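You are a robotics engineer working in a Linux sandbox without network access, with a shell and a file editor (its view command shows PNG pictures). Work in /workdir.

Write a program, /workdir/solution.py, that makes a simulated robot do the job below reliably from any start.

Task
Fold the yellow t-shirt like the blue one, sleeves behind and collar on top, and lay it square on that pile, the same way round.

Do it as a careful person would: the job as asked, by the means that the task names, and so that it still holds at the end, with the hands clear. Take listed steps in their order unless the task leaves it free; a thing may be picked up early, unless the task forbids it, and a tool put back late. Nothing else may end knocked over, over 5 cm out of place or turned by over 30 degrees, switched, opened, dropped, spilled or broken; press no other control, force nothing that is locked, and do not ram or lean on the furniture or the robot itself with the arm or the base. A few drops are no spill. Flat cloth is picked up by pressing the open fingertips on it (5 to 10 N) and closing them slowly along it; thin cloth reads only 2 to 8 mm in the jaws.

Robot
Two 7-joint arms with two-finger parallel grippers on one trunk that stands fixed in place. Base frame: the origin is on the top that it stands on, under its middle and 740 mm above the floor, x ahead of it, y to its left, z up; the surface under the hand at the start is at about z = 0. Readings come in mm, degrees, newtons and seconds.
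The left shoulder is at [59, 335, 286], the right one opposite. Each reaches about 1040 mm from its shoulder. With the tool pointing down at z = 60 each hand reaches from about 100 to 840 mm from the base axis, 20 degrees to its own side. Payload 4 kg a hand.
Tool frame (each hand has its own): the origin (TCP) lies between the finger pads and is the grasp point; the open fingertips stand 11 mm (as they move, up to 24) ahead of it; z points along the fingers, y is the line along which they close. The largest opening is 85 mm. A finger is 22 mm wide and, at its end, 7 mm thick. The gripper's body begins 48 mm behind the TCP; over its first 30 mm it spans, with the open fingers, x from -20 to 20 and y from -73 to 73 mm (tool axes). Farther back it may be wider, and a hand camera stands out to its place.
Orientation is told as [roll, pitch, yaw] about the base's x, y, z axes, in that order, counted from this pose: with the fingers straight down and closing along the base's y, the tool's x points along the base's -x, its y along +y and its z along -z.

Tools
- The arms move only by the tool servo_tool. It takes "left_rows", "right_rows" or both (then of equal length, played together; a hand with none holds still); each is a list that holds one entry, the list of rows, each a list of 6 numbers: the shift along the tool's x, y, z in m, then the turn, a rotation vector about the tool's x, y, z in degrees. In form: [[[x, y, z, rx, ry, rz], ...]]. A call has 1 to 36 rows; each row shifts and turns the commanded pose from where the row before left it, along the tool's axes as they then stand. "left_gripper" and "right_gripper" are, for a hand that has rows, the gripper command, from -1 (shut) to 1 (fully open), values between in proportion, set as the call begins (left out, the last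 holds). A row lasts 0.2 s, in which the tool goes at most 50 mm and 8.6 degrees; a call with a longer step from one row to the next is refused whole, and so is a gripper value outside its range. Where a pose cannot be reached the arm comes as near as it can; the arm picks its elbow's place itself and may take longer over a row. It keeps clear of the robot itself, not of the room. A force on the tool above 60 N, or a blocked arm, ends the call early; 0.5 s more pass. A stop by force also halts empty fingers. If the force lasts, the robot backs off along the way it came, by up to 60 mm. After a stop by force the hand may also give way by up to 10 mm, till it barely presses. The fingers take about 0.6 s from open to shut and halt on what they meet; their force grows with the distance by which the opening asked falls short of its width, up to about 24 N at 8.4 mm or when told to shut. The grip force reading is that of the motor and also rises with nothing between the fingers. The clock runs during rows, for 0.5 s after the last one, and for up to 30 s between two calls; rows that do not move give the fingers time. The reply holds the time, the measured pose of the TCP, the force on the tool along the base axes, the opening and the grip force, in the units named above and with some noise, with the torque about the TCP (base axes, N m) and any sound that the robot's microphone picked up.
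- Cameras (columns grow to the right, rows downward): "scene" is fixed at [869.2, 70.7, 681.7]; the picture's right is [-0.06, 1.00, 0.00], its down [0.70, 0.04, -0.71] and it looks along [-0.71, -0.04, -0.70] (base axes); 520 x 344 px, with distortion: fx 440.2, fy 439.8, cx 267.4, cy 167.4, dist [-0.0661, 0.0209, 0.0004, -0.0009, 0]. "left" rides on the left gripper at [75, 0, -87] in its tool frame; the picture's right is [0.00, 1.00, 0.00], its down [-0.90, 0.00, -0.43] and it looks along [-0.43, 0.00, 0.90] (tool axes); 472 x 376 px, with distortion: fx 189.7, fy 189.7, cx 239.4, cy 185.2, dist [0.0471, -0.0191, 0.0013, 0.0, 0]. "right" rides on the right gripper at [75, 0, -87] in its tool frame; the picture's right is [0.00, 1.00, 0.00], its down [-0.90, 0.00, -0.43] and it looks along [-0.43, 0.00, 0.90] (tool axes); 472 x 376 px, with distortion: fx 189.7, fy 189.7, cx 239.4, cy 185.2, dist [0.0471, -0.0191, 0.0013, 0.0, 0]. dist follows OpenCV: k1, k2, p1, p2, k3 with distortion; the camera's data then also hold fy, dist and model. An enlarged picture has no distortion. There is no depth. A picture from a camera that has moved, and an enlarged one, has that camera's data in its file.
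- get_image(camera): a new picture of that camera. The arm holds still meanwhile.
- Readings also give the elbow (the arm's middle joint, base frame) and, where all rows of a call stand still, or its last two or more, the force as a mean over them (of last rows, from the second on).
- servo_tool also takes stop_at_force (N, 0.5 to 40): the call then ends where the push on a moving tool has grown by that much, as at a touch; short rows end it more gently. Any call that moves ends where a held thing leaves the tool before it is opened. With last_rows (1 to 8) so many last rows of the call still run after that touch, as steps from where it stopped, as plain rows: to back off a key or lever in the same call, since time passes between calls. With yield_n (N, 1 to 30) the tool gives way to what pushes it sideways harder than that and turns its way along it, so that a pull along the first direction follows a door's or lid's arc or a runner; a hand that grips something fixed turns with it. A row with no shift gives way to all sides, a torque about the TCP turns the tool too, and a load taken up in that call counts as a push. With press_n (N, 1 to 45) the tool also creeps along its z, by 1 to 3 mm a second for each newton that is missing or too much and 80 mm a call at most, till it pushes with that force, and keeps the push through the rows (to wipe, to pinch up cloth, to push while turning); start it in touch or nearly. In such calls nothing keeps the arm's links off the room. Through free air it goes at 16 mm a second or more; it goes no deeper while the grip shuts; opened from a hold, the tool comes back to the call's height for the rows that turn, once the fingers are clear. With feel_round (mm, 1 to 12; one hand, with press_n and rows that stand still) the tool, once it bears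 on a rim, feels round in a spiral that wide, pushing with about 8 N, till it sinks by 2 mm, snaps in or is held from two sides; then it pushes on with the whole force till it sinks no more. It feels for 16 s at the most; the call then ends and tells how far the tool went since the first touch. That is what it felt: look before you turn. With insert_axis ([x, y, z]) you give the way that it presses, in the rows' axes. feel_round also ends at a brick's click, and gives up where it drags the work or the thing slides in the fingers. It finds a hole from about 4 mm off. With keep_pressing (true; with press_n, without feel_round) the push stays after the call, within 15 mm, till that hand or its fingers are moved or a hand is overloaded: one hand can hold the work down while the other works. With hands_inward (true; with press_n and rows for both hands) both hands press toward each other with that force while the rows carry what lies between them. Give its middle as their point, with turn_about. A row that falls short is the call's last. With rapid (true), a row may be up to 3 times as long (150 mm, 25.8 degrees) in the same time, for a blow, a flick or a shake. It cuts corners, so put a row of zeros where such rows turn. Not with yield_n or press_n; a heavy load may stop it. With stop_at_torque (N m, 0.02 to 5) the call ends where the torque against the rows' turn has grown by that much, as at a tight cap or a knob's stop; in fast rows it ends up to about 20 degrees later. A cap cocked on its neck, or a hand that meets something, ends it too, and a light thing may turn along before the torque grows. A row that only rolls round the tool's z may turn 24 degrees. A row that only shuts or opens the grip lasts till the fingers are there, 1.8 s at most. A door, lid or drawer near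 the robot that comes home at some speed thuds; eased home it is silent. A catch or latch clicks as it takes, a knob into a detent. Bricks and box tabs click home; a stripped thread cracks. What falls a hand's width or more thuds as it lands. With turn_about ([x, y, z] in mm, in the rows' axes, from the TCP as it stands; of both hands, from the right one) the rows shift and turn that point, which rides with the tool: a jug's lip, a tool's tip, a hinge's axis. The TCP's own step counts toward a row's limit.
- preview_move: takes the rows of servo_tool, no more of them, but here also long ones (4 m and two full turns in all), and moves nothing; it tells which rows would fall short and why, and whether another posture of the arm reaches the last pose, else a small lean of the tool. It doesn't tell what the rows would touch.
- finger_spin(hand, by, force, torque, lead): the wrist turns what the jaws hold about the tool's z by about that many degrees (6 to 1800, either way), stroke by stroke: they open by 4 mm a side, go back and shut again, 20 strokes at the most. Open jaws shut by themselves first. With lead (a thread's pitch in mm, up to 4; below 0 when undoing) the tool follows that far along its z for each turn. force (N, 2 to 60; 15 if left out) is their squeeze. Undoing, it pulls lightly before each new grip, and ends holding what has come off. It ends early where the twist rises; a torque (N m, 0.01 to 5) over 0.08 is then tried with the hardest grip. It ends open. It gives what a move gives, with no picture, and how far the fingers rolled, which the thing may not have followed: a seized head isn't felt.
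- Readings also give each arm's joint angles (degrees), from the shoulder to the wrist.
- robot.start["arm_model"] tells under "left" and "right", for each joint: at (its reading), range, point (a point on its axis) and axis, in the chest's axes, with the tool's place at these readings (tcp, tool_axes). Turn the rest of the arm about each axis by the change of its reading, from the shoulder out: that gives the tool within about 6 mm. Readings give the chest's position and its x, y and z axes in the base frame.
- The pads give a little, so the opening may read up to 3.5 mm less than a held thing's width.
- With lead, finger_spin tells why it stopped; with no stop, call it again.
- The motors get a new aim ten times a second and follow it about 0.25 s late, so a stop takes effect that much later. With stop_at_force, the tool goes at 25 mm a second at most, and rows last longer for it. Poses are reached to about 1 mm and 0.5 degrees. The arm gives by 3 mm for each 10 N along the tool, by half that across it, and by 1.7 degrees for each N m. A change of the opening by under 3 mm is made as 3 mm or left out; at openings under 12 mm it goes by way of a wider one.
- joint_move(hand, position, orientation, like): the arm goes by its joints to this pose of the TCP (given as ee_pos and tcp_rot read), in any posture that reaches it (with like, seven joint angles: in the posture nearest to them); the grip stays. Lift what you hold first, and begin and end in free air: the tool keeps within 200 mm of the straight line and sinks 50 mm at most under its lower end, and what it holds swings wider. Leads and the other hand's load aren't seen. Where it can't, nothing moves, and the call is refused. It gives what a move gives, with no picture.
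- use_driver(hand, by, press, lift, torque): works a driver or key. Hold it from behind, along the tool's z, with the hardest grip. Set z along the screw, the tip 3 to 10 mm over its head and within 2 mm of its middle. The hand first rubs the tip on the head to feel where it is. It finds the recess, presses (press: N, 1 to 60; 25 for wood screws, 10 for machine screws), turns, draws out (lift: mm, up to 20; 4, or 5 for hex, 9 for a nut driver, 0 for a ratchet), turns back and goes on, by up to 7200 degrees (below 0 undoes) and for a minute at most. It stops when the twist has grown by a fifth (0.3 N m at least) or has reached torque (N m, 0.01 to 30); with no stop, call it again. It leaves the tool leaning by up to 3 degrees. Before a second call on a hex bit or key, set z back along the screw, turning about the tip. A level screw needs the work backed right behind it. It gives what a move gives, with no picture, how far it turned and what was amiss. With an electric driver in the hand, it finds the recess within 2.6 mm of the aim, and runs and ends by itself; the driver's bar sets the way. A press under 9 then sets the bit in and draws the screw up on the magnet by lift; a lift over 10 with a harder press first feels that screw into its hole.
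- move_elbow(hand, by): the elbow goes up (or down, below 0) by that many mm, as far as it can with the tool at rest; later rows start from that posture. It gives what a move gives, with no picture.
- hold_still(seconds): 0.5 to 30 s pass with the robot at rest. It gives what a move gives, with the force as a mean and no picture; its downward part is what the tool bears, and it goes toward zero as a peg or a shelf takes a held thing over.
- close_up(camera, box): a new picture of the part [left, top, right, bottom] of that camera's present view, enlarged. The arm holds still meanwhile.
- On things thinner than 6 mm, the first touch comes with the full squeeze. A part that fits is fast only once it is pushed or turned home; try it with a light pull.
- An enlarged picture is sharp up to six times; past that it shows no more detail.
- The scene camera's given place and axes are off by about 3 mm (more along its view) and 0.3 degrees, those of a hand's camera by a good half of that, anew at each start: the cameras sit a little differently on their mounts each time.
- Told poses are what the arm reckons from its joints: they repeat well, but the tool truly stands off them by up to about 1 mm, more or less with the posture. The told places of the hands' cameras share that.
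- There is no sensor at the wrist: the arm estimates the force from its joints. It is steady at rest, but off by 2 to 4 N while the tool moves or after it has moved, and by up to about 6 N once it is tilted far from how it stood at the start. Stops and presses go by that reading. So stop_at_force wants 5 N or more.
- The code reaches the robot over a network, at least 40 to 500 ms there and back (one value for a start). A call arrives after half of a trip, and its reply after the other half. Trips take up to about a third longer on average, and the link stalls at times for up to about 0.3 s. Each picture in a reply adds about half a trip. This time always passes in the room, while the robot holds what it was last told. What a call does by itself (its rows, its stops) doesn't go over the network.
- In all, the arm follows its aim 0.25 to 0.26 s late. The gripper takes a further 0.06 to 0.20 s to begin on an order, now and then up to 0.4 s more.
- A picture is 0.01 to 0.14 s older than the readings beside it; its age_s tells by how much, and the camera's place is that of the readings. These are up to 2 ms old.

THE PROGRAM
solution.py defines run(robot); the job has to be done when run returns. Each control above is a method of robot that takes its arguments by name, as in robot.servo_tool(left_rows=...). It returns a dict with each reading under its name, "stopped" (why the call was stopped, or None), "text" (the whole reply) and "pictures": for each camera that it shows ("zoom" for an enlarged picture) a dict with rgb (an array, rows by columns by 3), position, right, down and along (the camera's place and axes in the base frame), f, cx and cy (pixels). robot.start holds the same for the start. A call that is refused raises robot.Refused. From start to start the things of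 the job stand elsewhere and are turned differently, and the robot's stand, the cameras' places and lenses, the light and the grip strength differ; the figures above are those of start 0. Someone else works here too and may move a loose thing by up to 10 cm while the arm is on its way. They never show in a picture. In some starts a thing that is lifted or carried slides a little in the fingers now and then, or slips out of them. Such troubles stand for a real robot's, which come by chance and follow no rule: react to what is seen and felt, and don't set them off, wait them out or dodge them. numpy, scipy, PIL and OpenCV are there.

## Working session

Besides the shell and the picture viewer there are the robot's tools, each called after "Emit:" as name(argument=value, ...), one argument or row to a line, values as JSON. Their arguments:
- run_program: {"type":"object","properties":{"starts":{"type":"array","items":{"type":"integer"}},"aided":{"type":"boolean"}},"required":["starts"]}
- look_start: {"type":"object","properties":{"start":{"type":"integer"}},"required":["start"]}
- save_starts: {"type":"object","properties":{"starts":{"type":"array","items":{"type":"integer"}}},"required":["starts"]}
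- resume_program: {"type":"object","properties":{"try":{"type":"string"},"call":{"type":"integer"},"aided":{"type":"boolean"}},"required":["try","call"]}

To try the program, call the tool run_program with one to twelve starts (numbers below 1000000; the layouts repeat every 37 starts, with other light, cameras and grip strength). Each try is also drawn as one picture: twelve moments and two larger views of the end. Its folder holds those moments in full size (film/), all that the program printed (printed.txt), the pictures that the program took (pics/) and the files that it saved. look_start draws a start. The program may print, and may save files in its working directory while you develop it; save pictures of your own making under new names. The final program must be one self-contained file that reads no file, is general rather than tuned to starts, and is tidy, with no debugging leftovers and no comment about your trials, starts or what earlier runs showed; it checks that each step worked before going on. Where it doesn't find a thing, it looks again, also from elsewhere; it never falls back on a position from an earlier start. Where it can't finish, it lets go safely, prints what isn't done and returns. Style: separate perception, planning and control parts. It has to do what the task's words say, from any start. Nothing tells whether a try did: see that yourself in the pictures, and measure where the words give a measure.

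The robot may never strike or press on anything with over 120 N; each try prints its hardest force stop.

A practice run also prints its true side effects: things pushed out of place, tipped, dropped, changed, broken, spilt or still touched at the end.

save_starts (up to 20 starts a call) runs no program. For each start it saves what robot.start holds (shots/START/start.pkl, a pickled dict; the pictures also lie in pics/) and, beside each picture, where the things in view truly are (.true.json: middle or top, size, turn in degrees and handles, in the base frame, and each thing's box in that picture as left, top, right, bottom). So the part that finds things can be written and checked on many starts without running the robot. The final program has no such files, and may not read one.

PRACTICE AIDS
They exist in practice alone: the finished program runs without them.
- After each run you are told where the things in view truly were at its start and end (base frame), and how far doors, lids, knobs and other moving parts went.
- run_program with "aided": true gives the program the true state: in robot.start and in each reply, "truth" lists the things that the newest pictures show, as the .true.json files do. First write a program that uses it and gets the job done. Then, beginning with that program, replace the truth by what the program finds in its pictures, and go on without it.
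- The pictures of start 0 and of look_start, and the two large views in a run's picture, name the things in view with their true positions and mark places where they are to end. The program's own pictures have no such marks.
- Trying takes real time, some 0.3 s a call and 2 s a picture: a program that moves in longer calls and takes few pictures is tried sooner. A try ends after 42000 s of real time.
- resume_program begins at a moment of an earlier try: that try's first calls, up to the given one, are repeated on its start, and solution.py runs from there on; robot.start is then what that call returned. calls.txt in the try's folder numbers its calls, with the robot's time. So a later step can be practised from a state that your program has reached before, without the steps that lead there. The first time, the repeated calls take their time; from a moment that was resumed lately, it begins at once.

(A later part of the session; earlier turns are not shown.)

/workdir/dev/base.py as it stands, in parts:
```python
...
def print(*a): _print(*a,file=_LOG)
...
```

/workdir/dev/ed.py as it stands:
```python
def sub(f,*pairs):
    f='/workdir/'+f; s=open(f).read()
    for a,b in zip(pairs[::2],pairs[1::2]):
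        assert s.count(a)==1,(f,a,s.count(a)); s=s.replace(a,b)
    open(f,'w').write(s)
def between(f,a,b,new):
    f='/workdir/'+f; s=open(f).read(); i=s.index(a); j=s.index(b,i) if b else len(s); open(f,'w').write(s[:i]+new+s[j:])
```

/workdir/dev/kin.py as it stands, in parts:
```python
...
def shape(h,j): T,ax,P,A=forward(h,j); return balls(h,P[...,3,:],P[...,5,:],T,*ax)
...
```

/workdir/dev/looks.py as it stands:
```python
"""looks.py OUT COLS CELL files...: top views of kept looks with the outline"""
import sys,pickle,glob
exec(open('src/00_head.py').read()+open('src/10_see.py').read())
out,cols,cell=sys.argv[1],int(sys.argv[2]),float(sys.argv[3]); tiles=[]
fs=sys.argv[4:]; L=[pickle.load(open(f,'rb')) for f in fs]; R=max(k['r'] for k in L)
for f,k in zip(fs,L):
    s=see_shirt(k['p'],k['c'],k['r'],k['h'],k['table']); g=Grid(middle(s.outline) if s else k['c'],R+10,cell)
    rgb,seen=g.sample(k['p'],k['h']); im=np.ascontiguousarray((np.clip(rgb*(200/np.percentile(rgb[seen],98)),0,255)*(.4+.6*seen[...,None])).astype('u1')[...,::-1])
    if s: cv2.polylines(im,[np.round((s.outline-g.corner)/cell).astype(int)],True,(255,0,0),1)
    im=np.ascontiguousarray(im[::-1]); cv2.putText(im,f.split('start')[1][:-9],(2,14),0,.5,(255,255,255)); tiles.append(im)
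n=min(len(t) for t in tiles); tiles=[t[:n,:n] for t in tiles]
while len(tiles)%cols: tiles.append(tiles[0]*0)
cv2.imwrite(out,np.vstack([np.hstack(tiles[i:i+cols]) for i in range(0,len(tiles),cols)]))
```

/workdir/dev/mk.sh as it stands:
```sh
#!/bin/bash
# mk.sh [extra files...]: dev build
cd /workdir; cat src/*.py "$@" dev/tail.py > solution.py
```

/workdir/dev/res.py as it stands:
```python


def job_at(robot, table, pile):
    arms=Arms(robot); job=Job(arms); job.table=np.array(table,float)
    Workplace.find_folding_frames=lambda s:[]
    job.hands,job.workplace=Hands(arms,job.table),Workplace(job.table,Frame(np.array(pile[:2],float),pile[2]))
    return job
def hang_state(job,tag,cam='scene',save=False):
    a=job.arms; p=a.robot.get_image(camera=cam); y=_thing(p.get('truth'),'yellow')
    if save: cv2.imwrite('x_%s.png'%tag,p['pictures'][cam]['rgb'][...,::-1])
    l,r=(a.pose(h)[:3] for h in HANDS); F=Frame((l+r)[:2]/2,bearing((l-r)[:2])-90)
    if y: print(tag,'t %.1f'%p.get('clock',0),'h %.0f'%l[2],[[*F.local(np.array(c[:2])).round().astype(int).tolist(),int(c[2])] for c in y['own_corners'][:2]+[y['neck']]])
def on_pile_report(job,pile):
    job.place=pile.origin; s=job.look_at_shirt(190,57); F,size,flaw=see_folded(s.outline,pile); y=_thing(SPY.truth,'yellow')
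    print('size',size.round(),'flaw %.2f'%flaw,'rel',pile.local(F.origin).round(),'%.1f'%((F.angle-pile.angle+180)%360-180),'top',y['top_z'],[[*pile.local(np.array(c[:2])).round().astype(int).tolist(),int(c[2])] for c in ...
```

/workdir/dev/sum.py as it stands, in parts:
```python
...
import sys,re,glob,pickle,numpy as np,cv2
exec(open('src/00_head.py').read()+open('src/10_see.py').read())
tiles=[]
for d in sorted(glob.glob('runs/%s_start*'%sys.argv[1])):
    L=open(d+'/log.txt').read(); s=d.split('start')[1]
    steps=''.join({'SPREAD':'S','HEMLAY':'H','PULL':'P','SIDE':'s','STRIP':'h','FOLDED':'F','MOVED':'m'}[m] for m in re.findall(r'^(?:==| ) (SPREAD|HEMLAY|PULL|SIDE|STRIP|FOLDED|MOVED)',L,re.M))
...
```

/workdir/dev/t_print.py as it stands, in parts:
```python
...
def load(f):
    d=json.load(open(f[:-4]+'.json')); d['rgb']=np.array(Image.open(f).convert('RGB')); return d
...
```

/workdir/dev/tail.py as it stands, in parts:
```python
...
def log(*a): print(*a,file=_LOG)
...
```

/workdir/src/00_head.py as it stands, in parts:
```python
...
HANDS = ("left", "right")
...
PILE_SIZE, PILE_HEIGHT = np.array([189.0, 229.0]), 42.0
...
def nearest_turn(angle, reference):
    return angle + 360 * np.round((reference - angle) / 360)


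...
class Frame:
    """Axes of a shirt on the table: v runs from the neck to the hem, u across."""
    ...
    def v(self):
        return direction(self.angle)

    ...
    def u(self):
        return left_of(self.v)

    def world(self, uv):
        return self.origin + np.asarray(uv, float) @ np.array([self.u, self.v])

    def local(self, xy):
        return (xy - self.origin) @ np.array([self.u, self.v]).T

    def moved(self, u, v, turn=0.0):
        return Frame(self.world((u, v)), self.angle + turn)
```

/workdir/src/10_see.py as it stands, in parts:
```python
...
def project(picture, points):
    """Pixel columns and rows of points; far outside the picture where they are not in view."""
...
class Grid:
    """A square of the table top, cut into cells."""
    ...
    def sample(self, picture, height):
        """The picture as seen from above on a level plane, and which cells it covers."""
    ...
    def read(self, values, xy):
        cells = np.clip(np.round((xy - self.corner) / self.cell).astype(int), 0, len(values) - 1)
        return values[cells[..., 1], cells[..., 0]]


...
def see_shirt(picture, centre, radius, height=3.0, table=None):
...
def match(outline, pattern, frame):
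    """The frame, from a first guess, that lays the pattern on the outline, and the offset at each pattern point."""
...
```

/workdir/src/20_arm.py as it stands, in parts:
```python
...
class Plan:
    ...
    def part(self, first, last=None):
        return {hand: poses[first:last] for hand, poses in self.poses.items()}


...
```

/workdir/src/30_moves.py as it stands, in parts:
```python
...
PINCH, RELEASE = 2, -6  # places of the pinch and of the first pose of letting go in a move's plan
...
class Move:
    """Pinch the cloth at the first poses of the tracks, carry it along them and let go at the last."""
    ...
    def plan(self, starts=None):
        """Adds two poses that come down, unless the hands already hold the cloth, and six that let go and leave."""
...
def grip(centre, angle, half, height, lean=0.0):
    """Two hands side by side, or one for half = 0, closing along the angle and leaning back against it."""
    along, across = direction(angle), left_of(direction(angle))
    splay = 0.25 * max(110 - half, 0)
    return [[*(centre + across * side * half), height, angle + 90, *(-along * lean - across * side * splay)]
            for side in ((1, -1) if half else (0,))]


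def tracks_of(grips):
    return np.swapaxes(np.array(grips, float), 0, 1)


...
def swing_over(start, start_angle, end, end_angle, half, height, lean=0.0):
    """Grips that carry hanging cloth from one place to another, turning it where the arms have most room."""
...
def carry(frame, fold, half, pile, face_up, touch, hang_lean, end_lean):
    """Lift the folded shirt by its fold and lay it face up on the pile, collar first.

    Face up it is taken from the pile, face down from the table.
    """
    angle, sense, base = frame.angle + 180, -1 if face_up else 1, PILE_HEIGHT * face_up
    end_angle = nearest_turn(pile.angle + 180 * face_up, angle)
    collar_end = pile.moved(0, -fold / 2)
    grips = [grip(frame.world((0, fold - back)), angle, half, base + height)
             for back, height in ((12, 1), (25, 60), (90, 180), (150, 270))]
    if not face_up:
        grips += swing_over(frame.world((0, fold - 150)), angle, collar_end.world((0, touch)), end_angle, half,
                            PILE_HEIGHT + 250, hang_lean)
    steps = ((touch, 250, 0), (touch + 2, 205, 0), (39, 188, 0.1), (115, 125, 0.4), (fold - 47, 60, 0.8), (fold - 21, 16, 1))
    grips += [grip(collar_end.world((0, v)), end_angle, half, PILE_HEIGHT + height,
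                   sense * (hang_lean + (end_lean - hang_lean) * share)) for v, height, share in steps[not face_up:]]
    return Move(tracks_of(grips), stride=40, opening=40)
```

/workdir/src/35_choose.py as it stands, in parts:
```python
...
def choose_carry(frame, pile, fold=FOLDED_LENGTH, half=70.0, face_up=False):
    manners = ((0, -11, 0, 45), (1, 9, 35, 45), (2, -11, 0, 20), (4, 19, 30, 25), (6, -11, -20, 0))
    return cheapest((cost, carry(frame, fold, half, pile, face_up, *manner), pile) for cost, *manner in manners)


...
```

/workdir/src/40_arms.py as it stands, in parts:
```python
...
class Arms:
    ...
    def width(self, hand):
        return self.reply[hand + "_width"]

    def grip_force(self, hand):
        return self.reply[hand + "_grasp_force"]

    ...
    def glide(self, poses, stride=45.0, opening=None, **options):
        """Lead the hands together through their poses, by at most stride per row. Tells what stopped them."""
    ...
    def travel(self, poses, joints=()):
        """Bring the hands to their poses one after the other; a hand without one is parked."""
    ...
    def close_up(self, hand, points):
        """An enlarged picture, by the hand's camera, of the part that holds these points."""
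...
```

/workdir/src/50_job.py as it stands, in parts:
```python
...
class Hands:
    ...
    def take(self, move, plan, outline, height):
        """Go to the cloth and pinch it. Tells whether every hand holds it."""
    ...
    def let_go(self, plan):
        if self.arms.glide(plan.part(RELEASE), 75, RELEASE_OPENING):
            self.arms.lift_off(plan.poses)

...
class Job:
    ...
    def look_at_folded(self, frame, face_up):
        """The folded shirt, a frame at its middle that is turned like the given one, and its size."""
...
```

View /workdir/tmp/a.png

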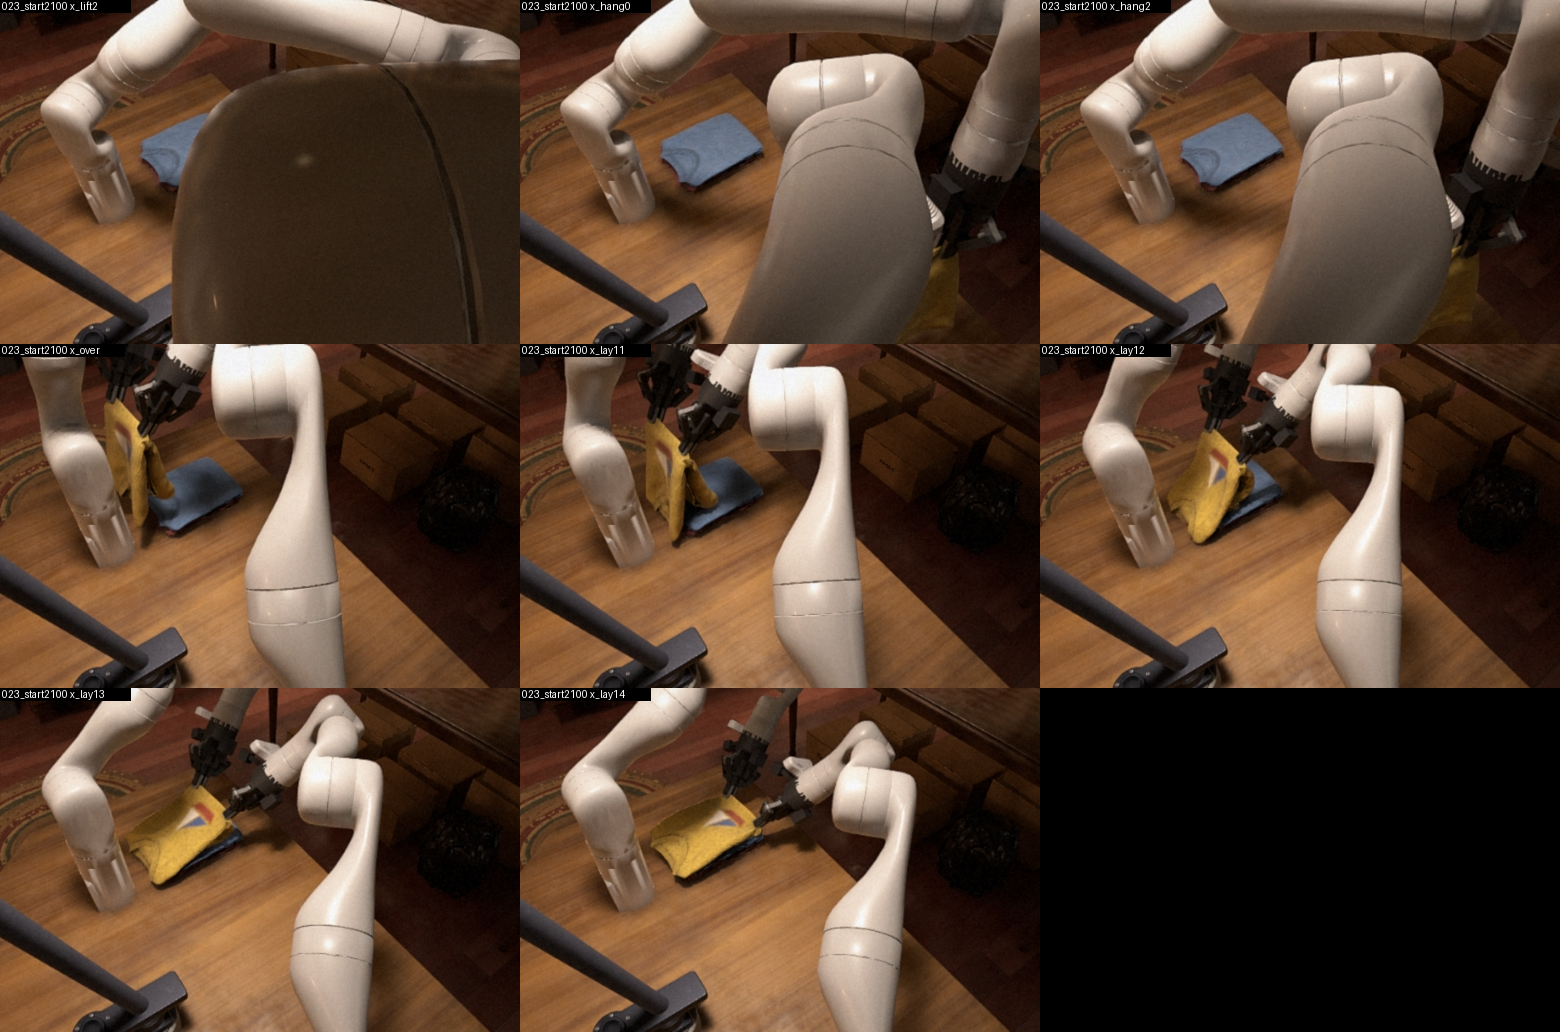

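```bash
cd /workdir && cat > dev/corners.py <<'E'
import sys,re,glob,pickle,numpy as np,cv2
exec(open('src/00_head.py').read()+open('src/10_see.py').read())
tiles=[]
for d in sorted(sum((glob.glob('runs/%s_start*'%a) for a in sys.argv[1:]),[])):
    L=open(d+'/log.txt').read().splitlines(); k=None; out=[]; fr=None; n=0
    for l in L:
        m=re.match(r'  SHIRT (k\d+)',l)
        if m: k=m.group(1)
        m=re.match(r'  (MATCH|FOLDED) \(([^)]*)\)',l)
        if m: a=[float(x) for x in m.group(2).split(',')]; fr=Frame(np.array(a[:2]),a[2])
        if l.startswith('  STRIP') or l.startswith('  FOLDED'):
            K=pickle.load(open('%s/%s_look.pkl'%(d,k),'rb')); y=[t for t in K['truth'] if 'yellow' in t['name']][0]; c=np.array(y['own_corners'][:2]); uv=fr.local(c[:,:2])
            if l.startswith('  STRIP'):
                out=[]; s=see_shirt(K['p'],K['c'],K['r'],K['h'],K['table']); u,v=fr.local(s.outline).T; e=u[v>v.max()-50]; order=np.argsort(uv[:,0])
                out.append('edges %.0f %.0f'%(e.min(),e.max()))
                g=Grid((0,0),1,1); uu,vv=np.meshgrid(np.arange(-110,110,1.),np.arange(-10,460,1.)); g.points=fr.world(np.stack([uu,vv],-1)); rgb,_=g.sample(K['p'],6)
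                im=np.ascontiguousarray(np.clip(rgb*215/np.percentile(rgb,98),0,255).astype('u1')[...,::-1]); cv2.putText(im,d[-4:],(2,14),0,.5,(255,255,255)); strip=im
            sg=-1 if K['h']>40 else 1
            out.append(' '.join('(%.0f,%.0f,%.0f)'%(sg*uv[i,0],uv[i,1],c[i,2]) for i in order))
            if K['h']>40: print(d[-4:],' | '.join(out),'top',y['top_z']); tiles.append(strip); break
n=min(len(tiles),7)
while len(tiles)%n: tiles.append(tiles[0]*0)
cv2.imwrite('tmp/a.png',np.vstack([np.hstack(tiles[i:i+n]) for i in range(0,len(tiles),n)]))
E
python dev/corners.py 021 022
```

```text
2035 edges -95 91 | (-54,419,6) (36,428,13) | (-72,-54,20) (87,-50,15) | (-107,-15,39) (82,-12,2) top 77.0
2038 edges -88 88 | (-31,424,10) (18,430,18) | (-35,-85,9) (21,-86,5) | (-54,-63,46) (78,-46,48) top 77.0
2041 edges -84 82 | (-26,419,17) (17,423,17) | (-43,-72,8) (9,-86,4) | (-64,-45,44) (89,-74,31) top 84.0
2044 edges -91 92 | (-41,437,13) (26,429,7) | (-46,-91,15) (18,-86,16) | (-81,-40,48) (22,-38,43) top 84.0
2072 edges -89 87 | (-45,430,18) (27,428,18) | (-55,-106,9) (33,-104,6) | (-66,-64,48) (60,-69,49) top 78.0
2073 edges -84 83 | (-32,434,14) (7,433,14) | (-36,-91,14) (17,-101,9) | (-65,-32,46) (59,-68,50) top 88.0
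2074 edges -85 83 | (-32,435,15) (19,432,15) | (-22,-93,9) (9,-99,18) | (-60,-49,46) (43,-77,43) top 80.0
2077 edges -84 79 | (-25,432,18) (14,430,17) | (-33,-90,8) (2,-83,4) | (-59,-71,43) (52,-50,50) top 80.0
2079 edges -86 84 | (-37,424,19) (11,427,15) | (-47,-79,5) (16,-88,4) | (-50,-61,48) (39,-66,46) top 82.0
2083 edges -80 84 | (-28,429,18) (11,432,14) | (-50,-83,10) (0,-90,4) | (-42,-60,46) (14,-64,47) top 82.0
2086 edges -89 83 | (-31,426,19) (9,421,14) | (-24,-95,5) (16,-84,4) | (-71,-50,43) (51,-29,46) top 87.0
2094 edges -86 83 | (-16,430,13) (9,426,14) | (-19,-89,4) (22,-96,6) | (-57,-62,46) (51,-59,46) top 83.0
2100 edges -88 77 | (-30,430,13) (30,418,30) | (-34,-91,16) (13,-80,14) | (-99,-48,36) (23,-57,45) top 75.0
2103 edges -88 84 | (-24,430,11) (32,427,27) | (-24,-102,7) (33,-86,4) | (-93,-71,31) (44,-39,45) top 84.0
```

View /workdir/tmp/a.png

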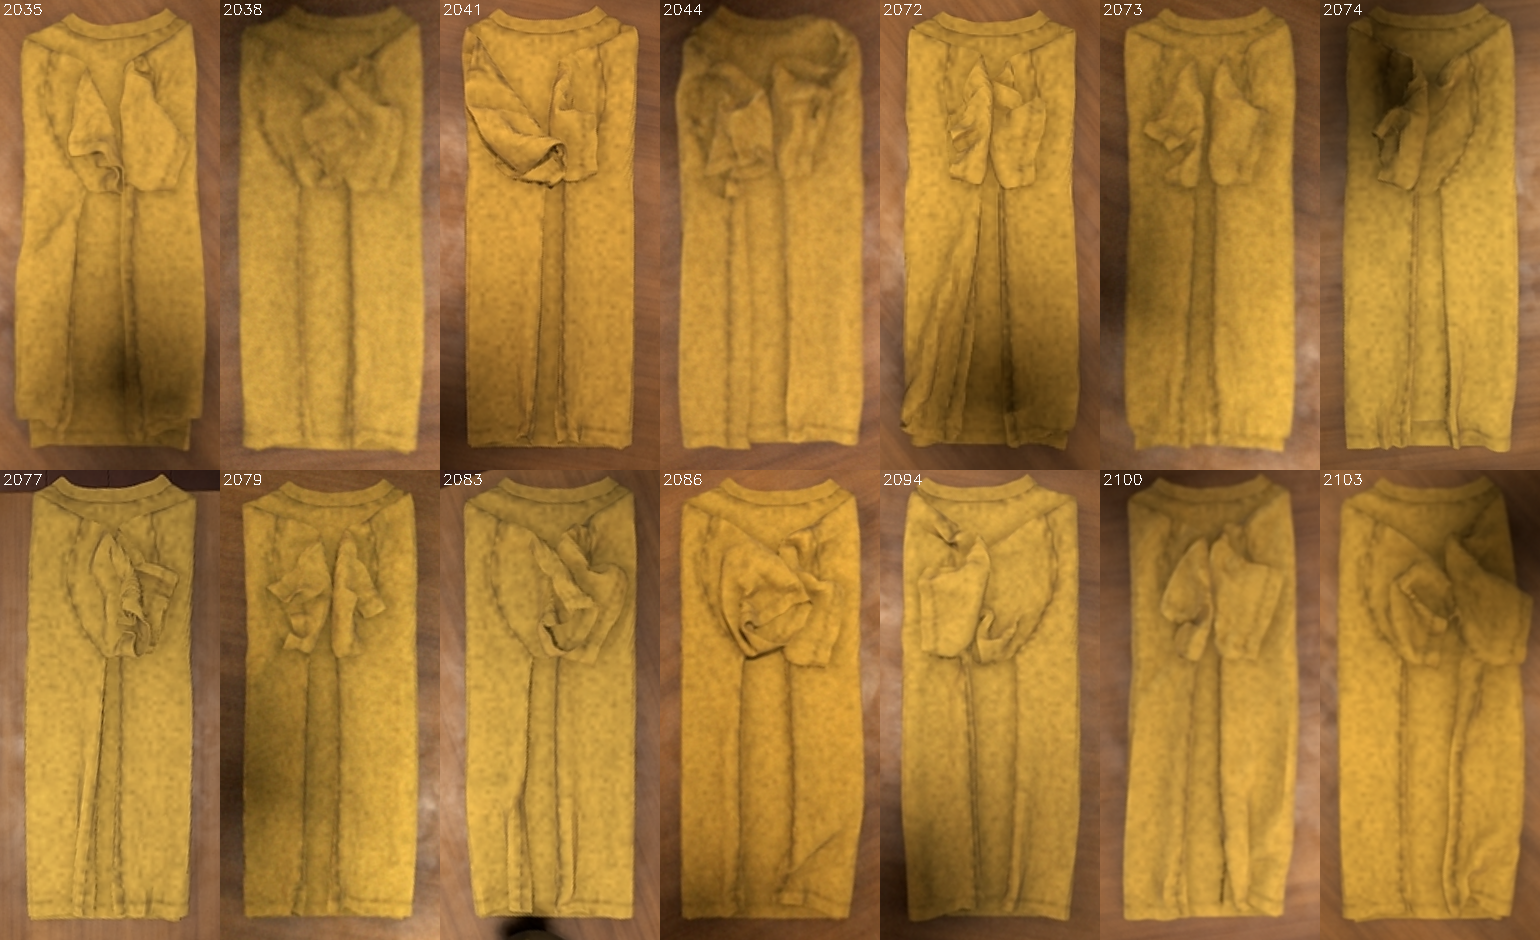

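```bash
cd /workdir && cat > dev/x3.py <<'E'
def carry_b(frame,L,half,pile,end_lean,sweep):
    angle=frame.angle; end=pile.moved(0,L/2,180); end_angle=nearest_turn(end.angle,angle)
    grips=[grip(frame.world((0,v)),angle,half,h,l) for v,h,l in ((26,1,-5),(38,60,0),(100,170,0),(160,260,0))]
    grips+=swing_over(frame.world((0,160)),angle,end.world((0,-5)),end_angle,half,PILE_HEIGHT+235)
    grips+=[grip(end.world((0,v)),end_angle,half,PILE_HEIGHT+h,end_lean*s) for v,h,s in ((-3,190,0),(40,170,.1),(112,112,.4),(L-58,55,.8),(L-32,16,1))]
    return Move(tracks_of(grips),stride=40,opening=52,sweep=end.v*sweep if sweep else None)
def run(robot):
    job=job_at(robot,[[502,540],[-40,521],[-40,-409],[502,-419]],(281,369,2.7)); a=job.arms; pile=job.workplace.pile
    frame=Frame(np.array([281.,-297]),81.2).moved(0,120); job.place=frame.origin
    shirt,frame,size=job.look_at_folded(frame,False)
    for el,sw in ((40,0),(20,0),(0,25)):
        m=carry_b(frame.moved(0,-size[1]/2),size[1],size[0]/2-20,pile,el,sw); p=m.plan(); print(el,p.cost)
        if p.cost<7: break
    assert job.hands.take(m,p,shirt.outline,15)
    print([(a.width(h),a.grip_force(h)) for h in HANDS])
    n=len(p.poses['left'])+RELEASE
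    a.glide(p.part(PINCH+1,PINCH+8),40); hang_state(job,'over',save=True)
    a.glide(p.part(PINCH+8,n),40); hang_state(job,'down',save=True)
    job.hands.let_go(p); on_pile_report(job,pile); hang_state(job,'end',save=True)
E
dev/mk.sh dev/res.py dev/x3.py
```

```text
(no output)
```

Emit:
resume_program(
  try="runs/022_start2100",
  call=81,
  aided=true,
)

```text
start 2100: the program crashed; ended at 231 s after 9 calls; force stops 0; side effects: none; picture: runs/024_start2100/film.png
truly, at the start (base frame, mm): yellow t-shirt middle [307.0, 14.0, 31.0], its own corners (two of the hem, then the upper outer ends) [[337.0, 27.0, 2.0], [307.0, 32.0, 1.0], [232.0, 90.0, 1.0], [336.0, -87.0, 2.0]], the middle of its top edge [268.0, -21.0, 2.0], 20% lying open; folded blue t-shirt middle [277.0, 368.0, 31.0], turned 91.0 degrees; folded red t-shirt middle [266.0, 376.0, 10.0], turned 89.0 degrees
truly, at the end (base frame, mm): yellow t-shirt middle [297.0, -165.0, 14.0], its own corners (two of the hem, then the upper outer ends) [[273.0, -250.0, 14.0], [317.0, -270.0, 16.0], [346.0, -176.0, 16.0], [233.0, -191.0, 9.0]], the middle of its top edge [273.0, -282.0, 2.0], 26% lying open; folded blue t-shirt middle [277.0, 368.0, 31.0], turned 91.0 degrees; folded red t-shirt middle [266.0, 376.0, 10.0], turned 89.0 degrees
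40 73.53460678773514
20 53.88523329118696
0 47.19369133952365
Traceback (most recent call last):
  File "solution.py", line 1561, in run
    try: _run(SPY)
         ~~~~^^^^^
  File "solution.py", line 1520, in run
    assert job.hands.take(m,p,shirt.outline,15)
           ~~~~~~~~~~~~~~^^^^^^^^^^^^^^^^^^^^^^
  File "solution.py", line 1593, in _tk
    def _tk(s,m,p,*a): log('== take cost %.1f'%p.cost,{h:np.round(q[PINCH]).astype(int).tolist() for h,q in p.poses.items()}); return _take(s,m,p,*a)
                                                                                                                                      ~~~~~^^^^^^^^^^
  File "solution.py", line 1205, in take
    arms.travel({hand: poses[0] for hand, poses in plan.poses.items()}, plan.joints)
    ~~~~~~~~~~~^^^^^^^^^^^^^^^^^^^^^^^^^^^^^^^^^^^^^^^^^^^^^^^^^^^^^^^^^^^^^^^^^^^^^
  File "solution.py", line 1149, in travel
    raise Stuck("the arms found no way to their next places")
<run_path>.Stuck: the arms found no way to their next places
```

```bash
cd /workdir && python - <<'E'
exec(open('dev/ed.py').read())
sub('src/30_moves.py',"((touch, 250, 0), (touch + 2, 205, 0), (39, 188, 0.1), (115, 125, 0.4),","((touch, 250, 0), (touch, 178, 0), (touch + 35, 165, 0.1), (110, 115, 0.4),")
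E
cat > dev/x2.py <<'E'
def run(robot):
    job=job_at(robot,[[502,540],[-40,521],[-40,-409],[502,-419]],(281,369,2.7)); a=job.arms; pile=job.workplace.pile
    frame=Frame(np.array([281.,-297]),81.2).moved(0,120); job.place=frame.origin
    shirt,frame,size=job.look_at_folded(frame,False)
    c=choose_carry(frame.moved(0,-size[1]/2),pile,size[1],size[0]/2-20,False); print(c.cost,c.plan.cost)
    assert job.hands.take(c.move,c.plan,shirt.outline,15)
    n=len(c.plan.poses['left'])+RELEASE
    a.glide(c.plan.part(PINCH+1,n-4),40); hang_state(job,'touch',save=True)
    a.glide(c.plan.part(n-4,n),40); hang_state(job,'down',save=True)
    job.hands.let_go(c.plan); on_pile_report(job,pile); a.travel({}); 
    p=robot.get_image(camera='scene')['pictures']['scene']; u,v=project(p,np.array([*pile.origin,50.])); cv2.imwrite('x_end.png',robot.close_up(camera='scene',box=[int(u-78),int(v-52),int(u+78),int(v+52)])['pictures']['zoom']['rgb'][...,::-1])
E
dev/mk.sh dev/res.py dev/x2.py
```

```text
(no output)
```

Emit:
resume_program(
  try="runs/022_start2100",
  call=81,
  aided=true,
)

```text
start 2100: the program ran to its end; ended at 259 s after 23 calls; force stops 0; side effects: none; picture: runs/025_start2100/film.png
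truly, at the start (base frame, mm): yellow t-shirt middle [307.0, 14.0, 31.0], its own corners (two of the hem, then the upper outer ends) [[337.0, 27.0, 2.0], [307.0, 32.0, 1.0], [232.0, 90.0, 1.0], [336.0, -87.0, 2.0]], the middle of its top edge [268.0, -21.0, 2.0], 20% lying open; folded blue t-shirt middle [277.0, 368.0, 31.0], turned 91.0 degrees; folded red t-shirt middle [266.0, 376.0, 10.0], turned 89.0 degrees
truly, at the end (base frame, mm): yellow t-shirt middle [278.0, 365.0, 55.0], its own corners (two of the hem, then the upper outer ends) [[201.0, 327.0, 49.0], [205.0, 435.0, 51.0], [249.0, 423.0, 49.0], [228.0, 289.0, 64.0]], the middle of its top edge [158.0, 358.0, 33.0], 30% lying open; folded blue t-shirt middle [277.0, 368.0, 31.0], turned 91.0 degrees; folded red t-shirt middle [266.0, 376.0, 10.0], turned 89.0 degrees
1.1134211089989206 0.6735610113387518
touch t 0.0 h 221 [[-35, 2, 43], [66, 3, 43], [-3, -28, 5]]
down t 0.0 h 59 [[-40, -172, 52], [69, -163, 51], [-10, -215, 37]]
size [190. 229.] flaw 0.53 rel [ 1. -5.] 0.1 top 77.0 [[-38, -82, 49], [70, -73, 51], [-5, -123, 33]]
```

```bash
cd /workdir && cat > dev/fin.py <<'E'
"""fin.py RUN_DIR...: last look (raw) beside x_end.png"""
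import sys,glob,pickle,cv2,numpy as np,os
rows=[]
for d in sys.argv[1:]:
    k=pickle.load(open(sorted(glob.glob(d+'/k*_look.pkl'))[-1],'rb')); im=k['p']['rgb'].astype(float); r=[cv2.resize(np.clip(im*215/np.percentile(im,98),0,255).astype('u1')[...,::-1],(432,344))]
    r+=[cv2.imread(f) for f in sorted(glob.glob(d+'/x_*.png'))[:3]]; r=[cv2.resize(i,(int(i.shape[1]*344/i.shape[0]),344)) for i in r]; rows.append(np.hstack(r))
w=max(r.shape[1] for r in rows); cv2.imwrite('tmp/a.png',np.vstack([np.pad(r,((0,0),(0,w-r.shape[1]),(0,0))) for r in rows]))
E
python dev/fin.py runs/025_start2100
```

```text
(no output)
```

View /workdir/tmp/a.png

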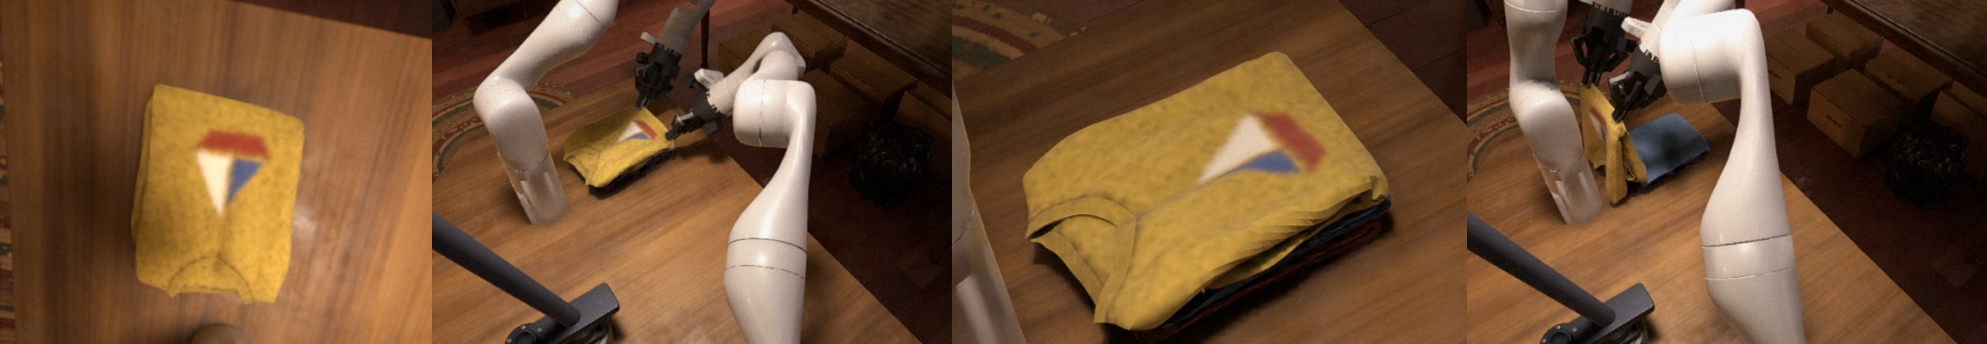

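```bash
cd /workdir && for s in 2074 2077 2094; do echo $s; grep -v '^#' runs/022_start$s/log.txt | grep 'HEMLAY\|MATCH\|flaw\|FOLDED\|SHIRT' | cut -c1-110 | sed -n '3,9p'; done; grep 'FOLDED\|PILE' runs/022_start2077/log.txt; python - <<'E'
import re,glob,numpy as np
exec(open('src/00_head.py').read())
for d in sorted(glob.glob('runs/02[12]_start*')):
    L=open(d+'/log.txt').read(); o=[]
    for up,a,b in re.findall(r'HEMLAY \S+ up (\w+) cost \S+ plan \S+ \(([^)]*)\) rest None\n(?:(?!HEMLAY).*\n)*?  MATCH \(([^)]*)\)',L):
        a,b=(np.array(x.split(','),float) for x in (a,b)); F=Frame(a[:2],a[2]); G=Frame(b[:2],b[2]); o.append('%s n%s h%s'%(up[0],F.local(G.origin).round().astype(int).tolist(),(F.local(G.world((0,438)))-(0,438)).round().astype(int).tolist()))
    print(d[-4:],*o)
E
python dev/looks.py tmp/a.png 6 2.4 runs/022_start2074/k0[234]_look.pkl runs/022_start2094/k0[234]_look.pkl runs/022_start2077/k0[245]_look.pkl runs/022_start2106/k0[245]_look.pkl
```

```text
2074
== HEMLAY 1s up True cost 18.0 plan 4.7 (244,-287,80.0) rest None
  SHIRT k03 (133957, False, 0, 936)
  SHIRT k04 (134606, True, 0, 2031)
  MATCH (257,-252,80.3) 11.2 64.6 [238. 102.]
  flaw 1.01
== HEMLAY 0s up False cost 13.8 plan 2.4 (244,-287,80.0) rest None
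  SHIRT k05 (143021, True, 0, 387)
2077
== HEMLAY 0s up False cost 13.2 plan 2.8 (461,-347,135.0) rest None
  SHIRT k04 (86275, True, 0, 565)
== HEMLAY 0s up False cost 12.9 plan 2.6 (461,-347,135.0) rest None
  SHIRT k05 (145956, True, 0, 813)
  MATCH (451,-340,134.9) 7.3 50.6 [238. 102.]
  flaw 0.79
  MATCH (451,-340,134.9) 7.3 50.6 [238. 102.]
2094
== HEMLAY 0s up True cost 11.0 plan 1.6 (244,227,280.0) rest None
  SHIRT k03 (144749, False, 0, 1051)
  SHIRT k04 (142394, True, 0, 1081)
  MATCH (232,184,281.6) 4.5 28.3 [-238.  102.]
  flaw 0.46
== HEMLAY 0s up False cost 11.1 plan 1.7 (244,227,280.0) rest None
  SHIRT k05 (145591, False, 0, 1003)
  PILE (522,73,285.2)
  PILE (522,73,285.2)
  FOLDED (355,-252,132.2) [165. 221.] flaw 0.98 rel [  0.7 124.2]
  FOLDED (537,75,278.1) [181. 237.] flaw 0.59 rel [15.8  1.4]
  FOLDED (530,73,286.5) [187. 228.] flaw 0.59 rel [-7.5  1.3]
2035 F n[-14, 19] h[-14, 19]
2038 F n[-17, 8] h[-2, 8]
2041 F n[-8, 11] h[-8, 11]
2044 F n[-29, 15] h[-7, 14] F n[4, 13] h[2, 13]
2072 F n[-14, 21] h[-8, 21]
2073 F n[-17, 28] h[-5, 28]
2074 T n[-7, 37] h[-4, 37] F n[-16, 17] h[-3, 17]
2077 F n[2, 12] h[1, 12]
2079 F n[-23, 16] h[-12, 16]
2083 F n[-2, 16] h[-3, 16]
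2086 F n[11, 23] h[-8, 23]
2087
2094 T n[-19, 40] h[-7, 40] F n[-10, 18] h[-3, 18]
2100 F n[-9, 18] h[-6, 18]
2103 F n[0, 26] h[-12, 26]
2106 T n[-4, 27] h[-6, 27] F n[-18, 17] h[-5, 16] F n[-5, 20] h[-2, 20] F n[-4, 21] h[0, 21]
```

View /workdir/tmp/a.png

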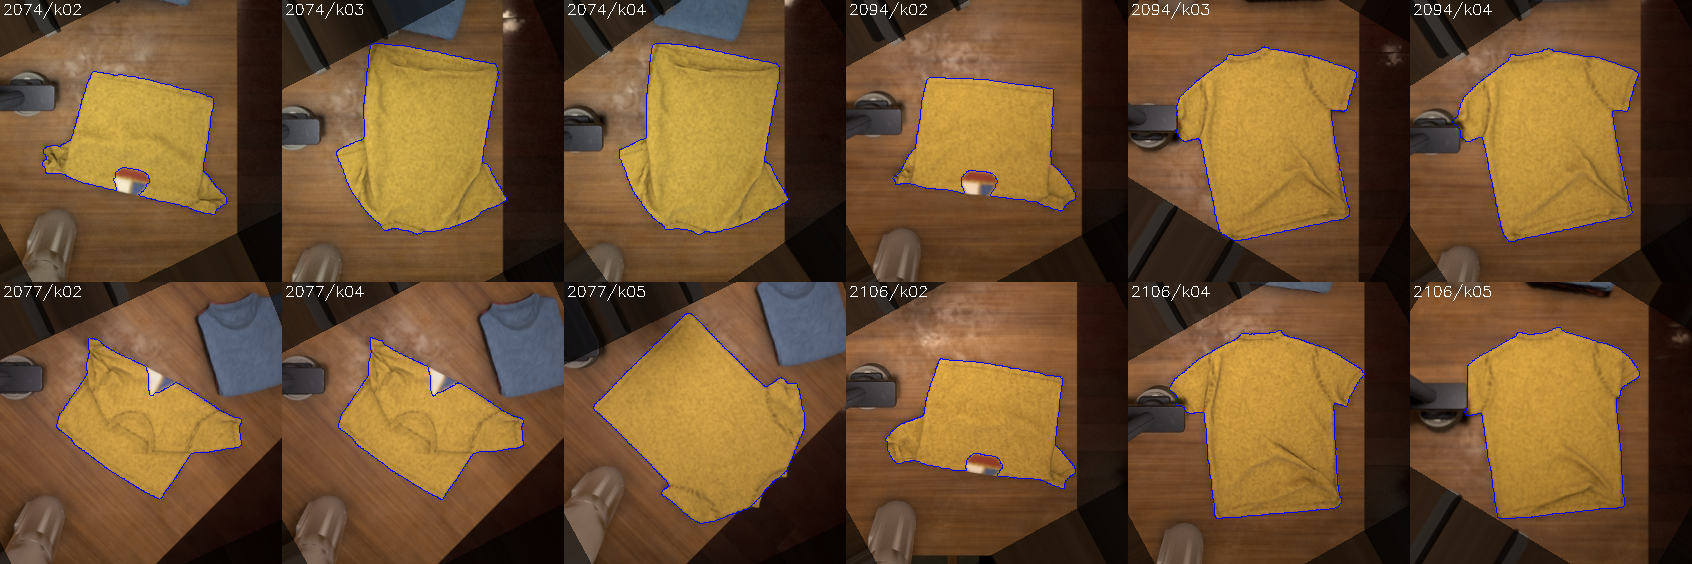

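```bash
cd /workdir && grep -A16 -m1 '== PULL' runs/022_start2103/log.txt | grep -v pic | cut -c1-190; grep -A14 -m1 '== PULL' runs/022_start2073/log.txt | grep -v pic | cut -c1-190; grep -rh 'would fall short' runs/*/printed.txt runs/*/log.txt 2>/dev/null | head -3 | cut -c1-600; grep -l preview dev/*.py
```

```text
== PULL [508.0, 167.0] cost 0.0 plan 0.0 (396,-12,215.0)
== take cost 0.0 {'left': [508, 167, 45, 27, 0, 0]}
# 113 joint 4s t 310.6  l[508, 167, 239] F[-1.0, -0.8, 0.0] w27.7 g0
# 115 servo 1s t 312.3  l[509, 168, 100] F[-2.6, -0.7, 0.6] w33.5 g0
# 116 servo 25s t 314.2  l[508, 168, 69] F[-0.7, -0.9, 0.5] w33.5 g0
# 117 servo 70s t 317.2  l[508, 168, 70] F[-0.9, 0.9, -0.4] w0.0 g33
# 118 servo 31s t 318.6  l[508, 167, 76] F[-1.5, 0.5, -0.1] w33.9 g0
# 119 servo 5s t 319.5  l[508, 168, 99] F[-2.0, -2.3, 0.2] w33.9 g0
# 120 servo 16s t 321.7  l[508, 168, 68] F[-1.4, 0.9, 2.1] w33.9 g0
# 121 servo 80s t 324.5  l[508, 167, 69] F[-0.8, -1.3, 0.6] w0.8 g40
# 122 servo 34s t 325.9  l[508, 168, 74] F[-0.8, -0.1, -0.5] w33.9 g0
# 123 servo 17s t 327.3  l[508, 168, 239] F[-2.1, 0.6, 1.4] w33.9 g0
# 124 joint 3s t 330.6  l[488, 118, 382] F[-1.1, 0.2, -1.3] w33.9 g0
  SHIRT k10 (53002, True, 823, 0)
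  HEM None
== PULL [507.0, 139.0] cost 0.0 plan 0.0 (210,-18,305.0)
== take cost 0.0 {'left': [507, 139, 45, 18, 0, 0]}
# 110 joint 3s t 272.1  l[507, 138, 238] F[-0.7, 0.2, 0.3] w28.5 g0
# 112 servo 1s t 273.3  l[507, 139, 100] F[0.3, -0.8, 0.1] w34.5 g0
# 113 servo 29s t 275.3  l[507, 139, 69] F[0.7, -0.4, 1.3] w34.5 g0
# 114 servo 53s t 277.1  l[507, 139, 69] F[0.5, 0.5, -0.5] w0.0 g32
# 115 servo 26s t 278.3  l[506, 139, 76] F[0.5, -0.5, -2.1] w33.9 g0
# 116 servo 5s t 279.1  l[507, 139, 99] F[0.4, -0.9, -2.0] w33.9 g0
# 117 servo 18s t 280.9  l[507, 140, 68] F[0.7, 1.2, 2.8] w33.9 g1
# 118 servo 219s t 287.9  l[507, 139, 68] F[1.0, -1.9, 1.1] w2.1 g39
# 119 servo 134s t 294.3  l[373, -246, 33] F[-0.1, -0.6, -0.9] w2.1 g38
# 120 servo 29s t 297.1  l[372, -247, 201] F[-0.3, -0.3, 1.1] w27.9 g0
# 121 joint 7s t 304.3  l[380, 520, 323] F[3.1, -2.0, -0.1] w27.9 g0
# 122 joint 4s t 308.2  r[239, -177, 381] F[0.2, -1.2, 0.5] w27.6 g0
{'stopped': None, 'text': 'left hand would fall short: row 1 (row 1: joint 6, 7 at its end (1 is at the shoulder); short by 415.0 mm and 0.0 degrees; no clear posture reaches the last pose from here)', 'left hand would fall short': 'row 1 (row 1: joint 6, 7 at its end (1 is at the shoulder); short by 415.0 mm and 0.0 degrees; no clear posture reaches the last pose from here)', 'truth': [{'name': 'yellow t-shirt', 'centre': [473.0, 36.0, 31.0], 'corners': [[537.0, -59.0, 7.0], [563.0, 46.0, 74.0], [408.0, 147.0, 2.0], [382.0, -21.0, 11.0]], 'top_z': 104.0, 'own_corners': [[505.0, 40.0, 2.0], [4
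{'stopped': None, 'text': 'left hand would fall short: row 3 (row 3: joint 6, 7 at its end (1 is at the shoulder); short by 610.0 mm and 2.0 degrees; no clear posture reaches the last pose from here)', 'left hand would fall short': 'row 3 (row 3: joint 6, 7 at its end (1 is at the shoulder); short by 610.0 mm and 2.0 degrees; no clear posture reaches the last pose from here)', 'pictures': {}}
dev/e1.py
dev/k1.py
```

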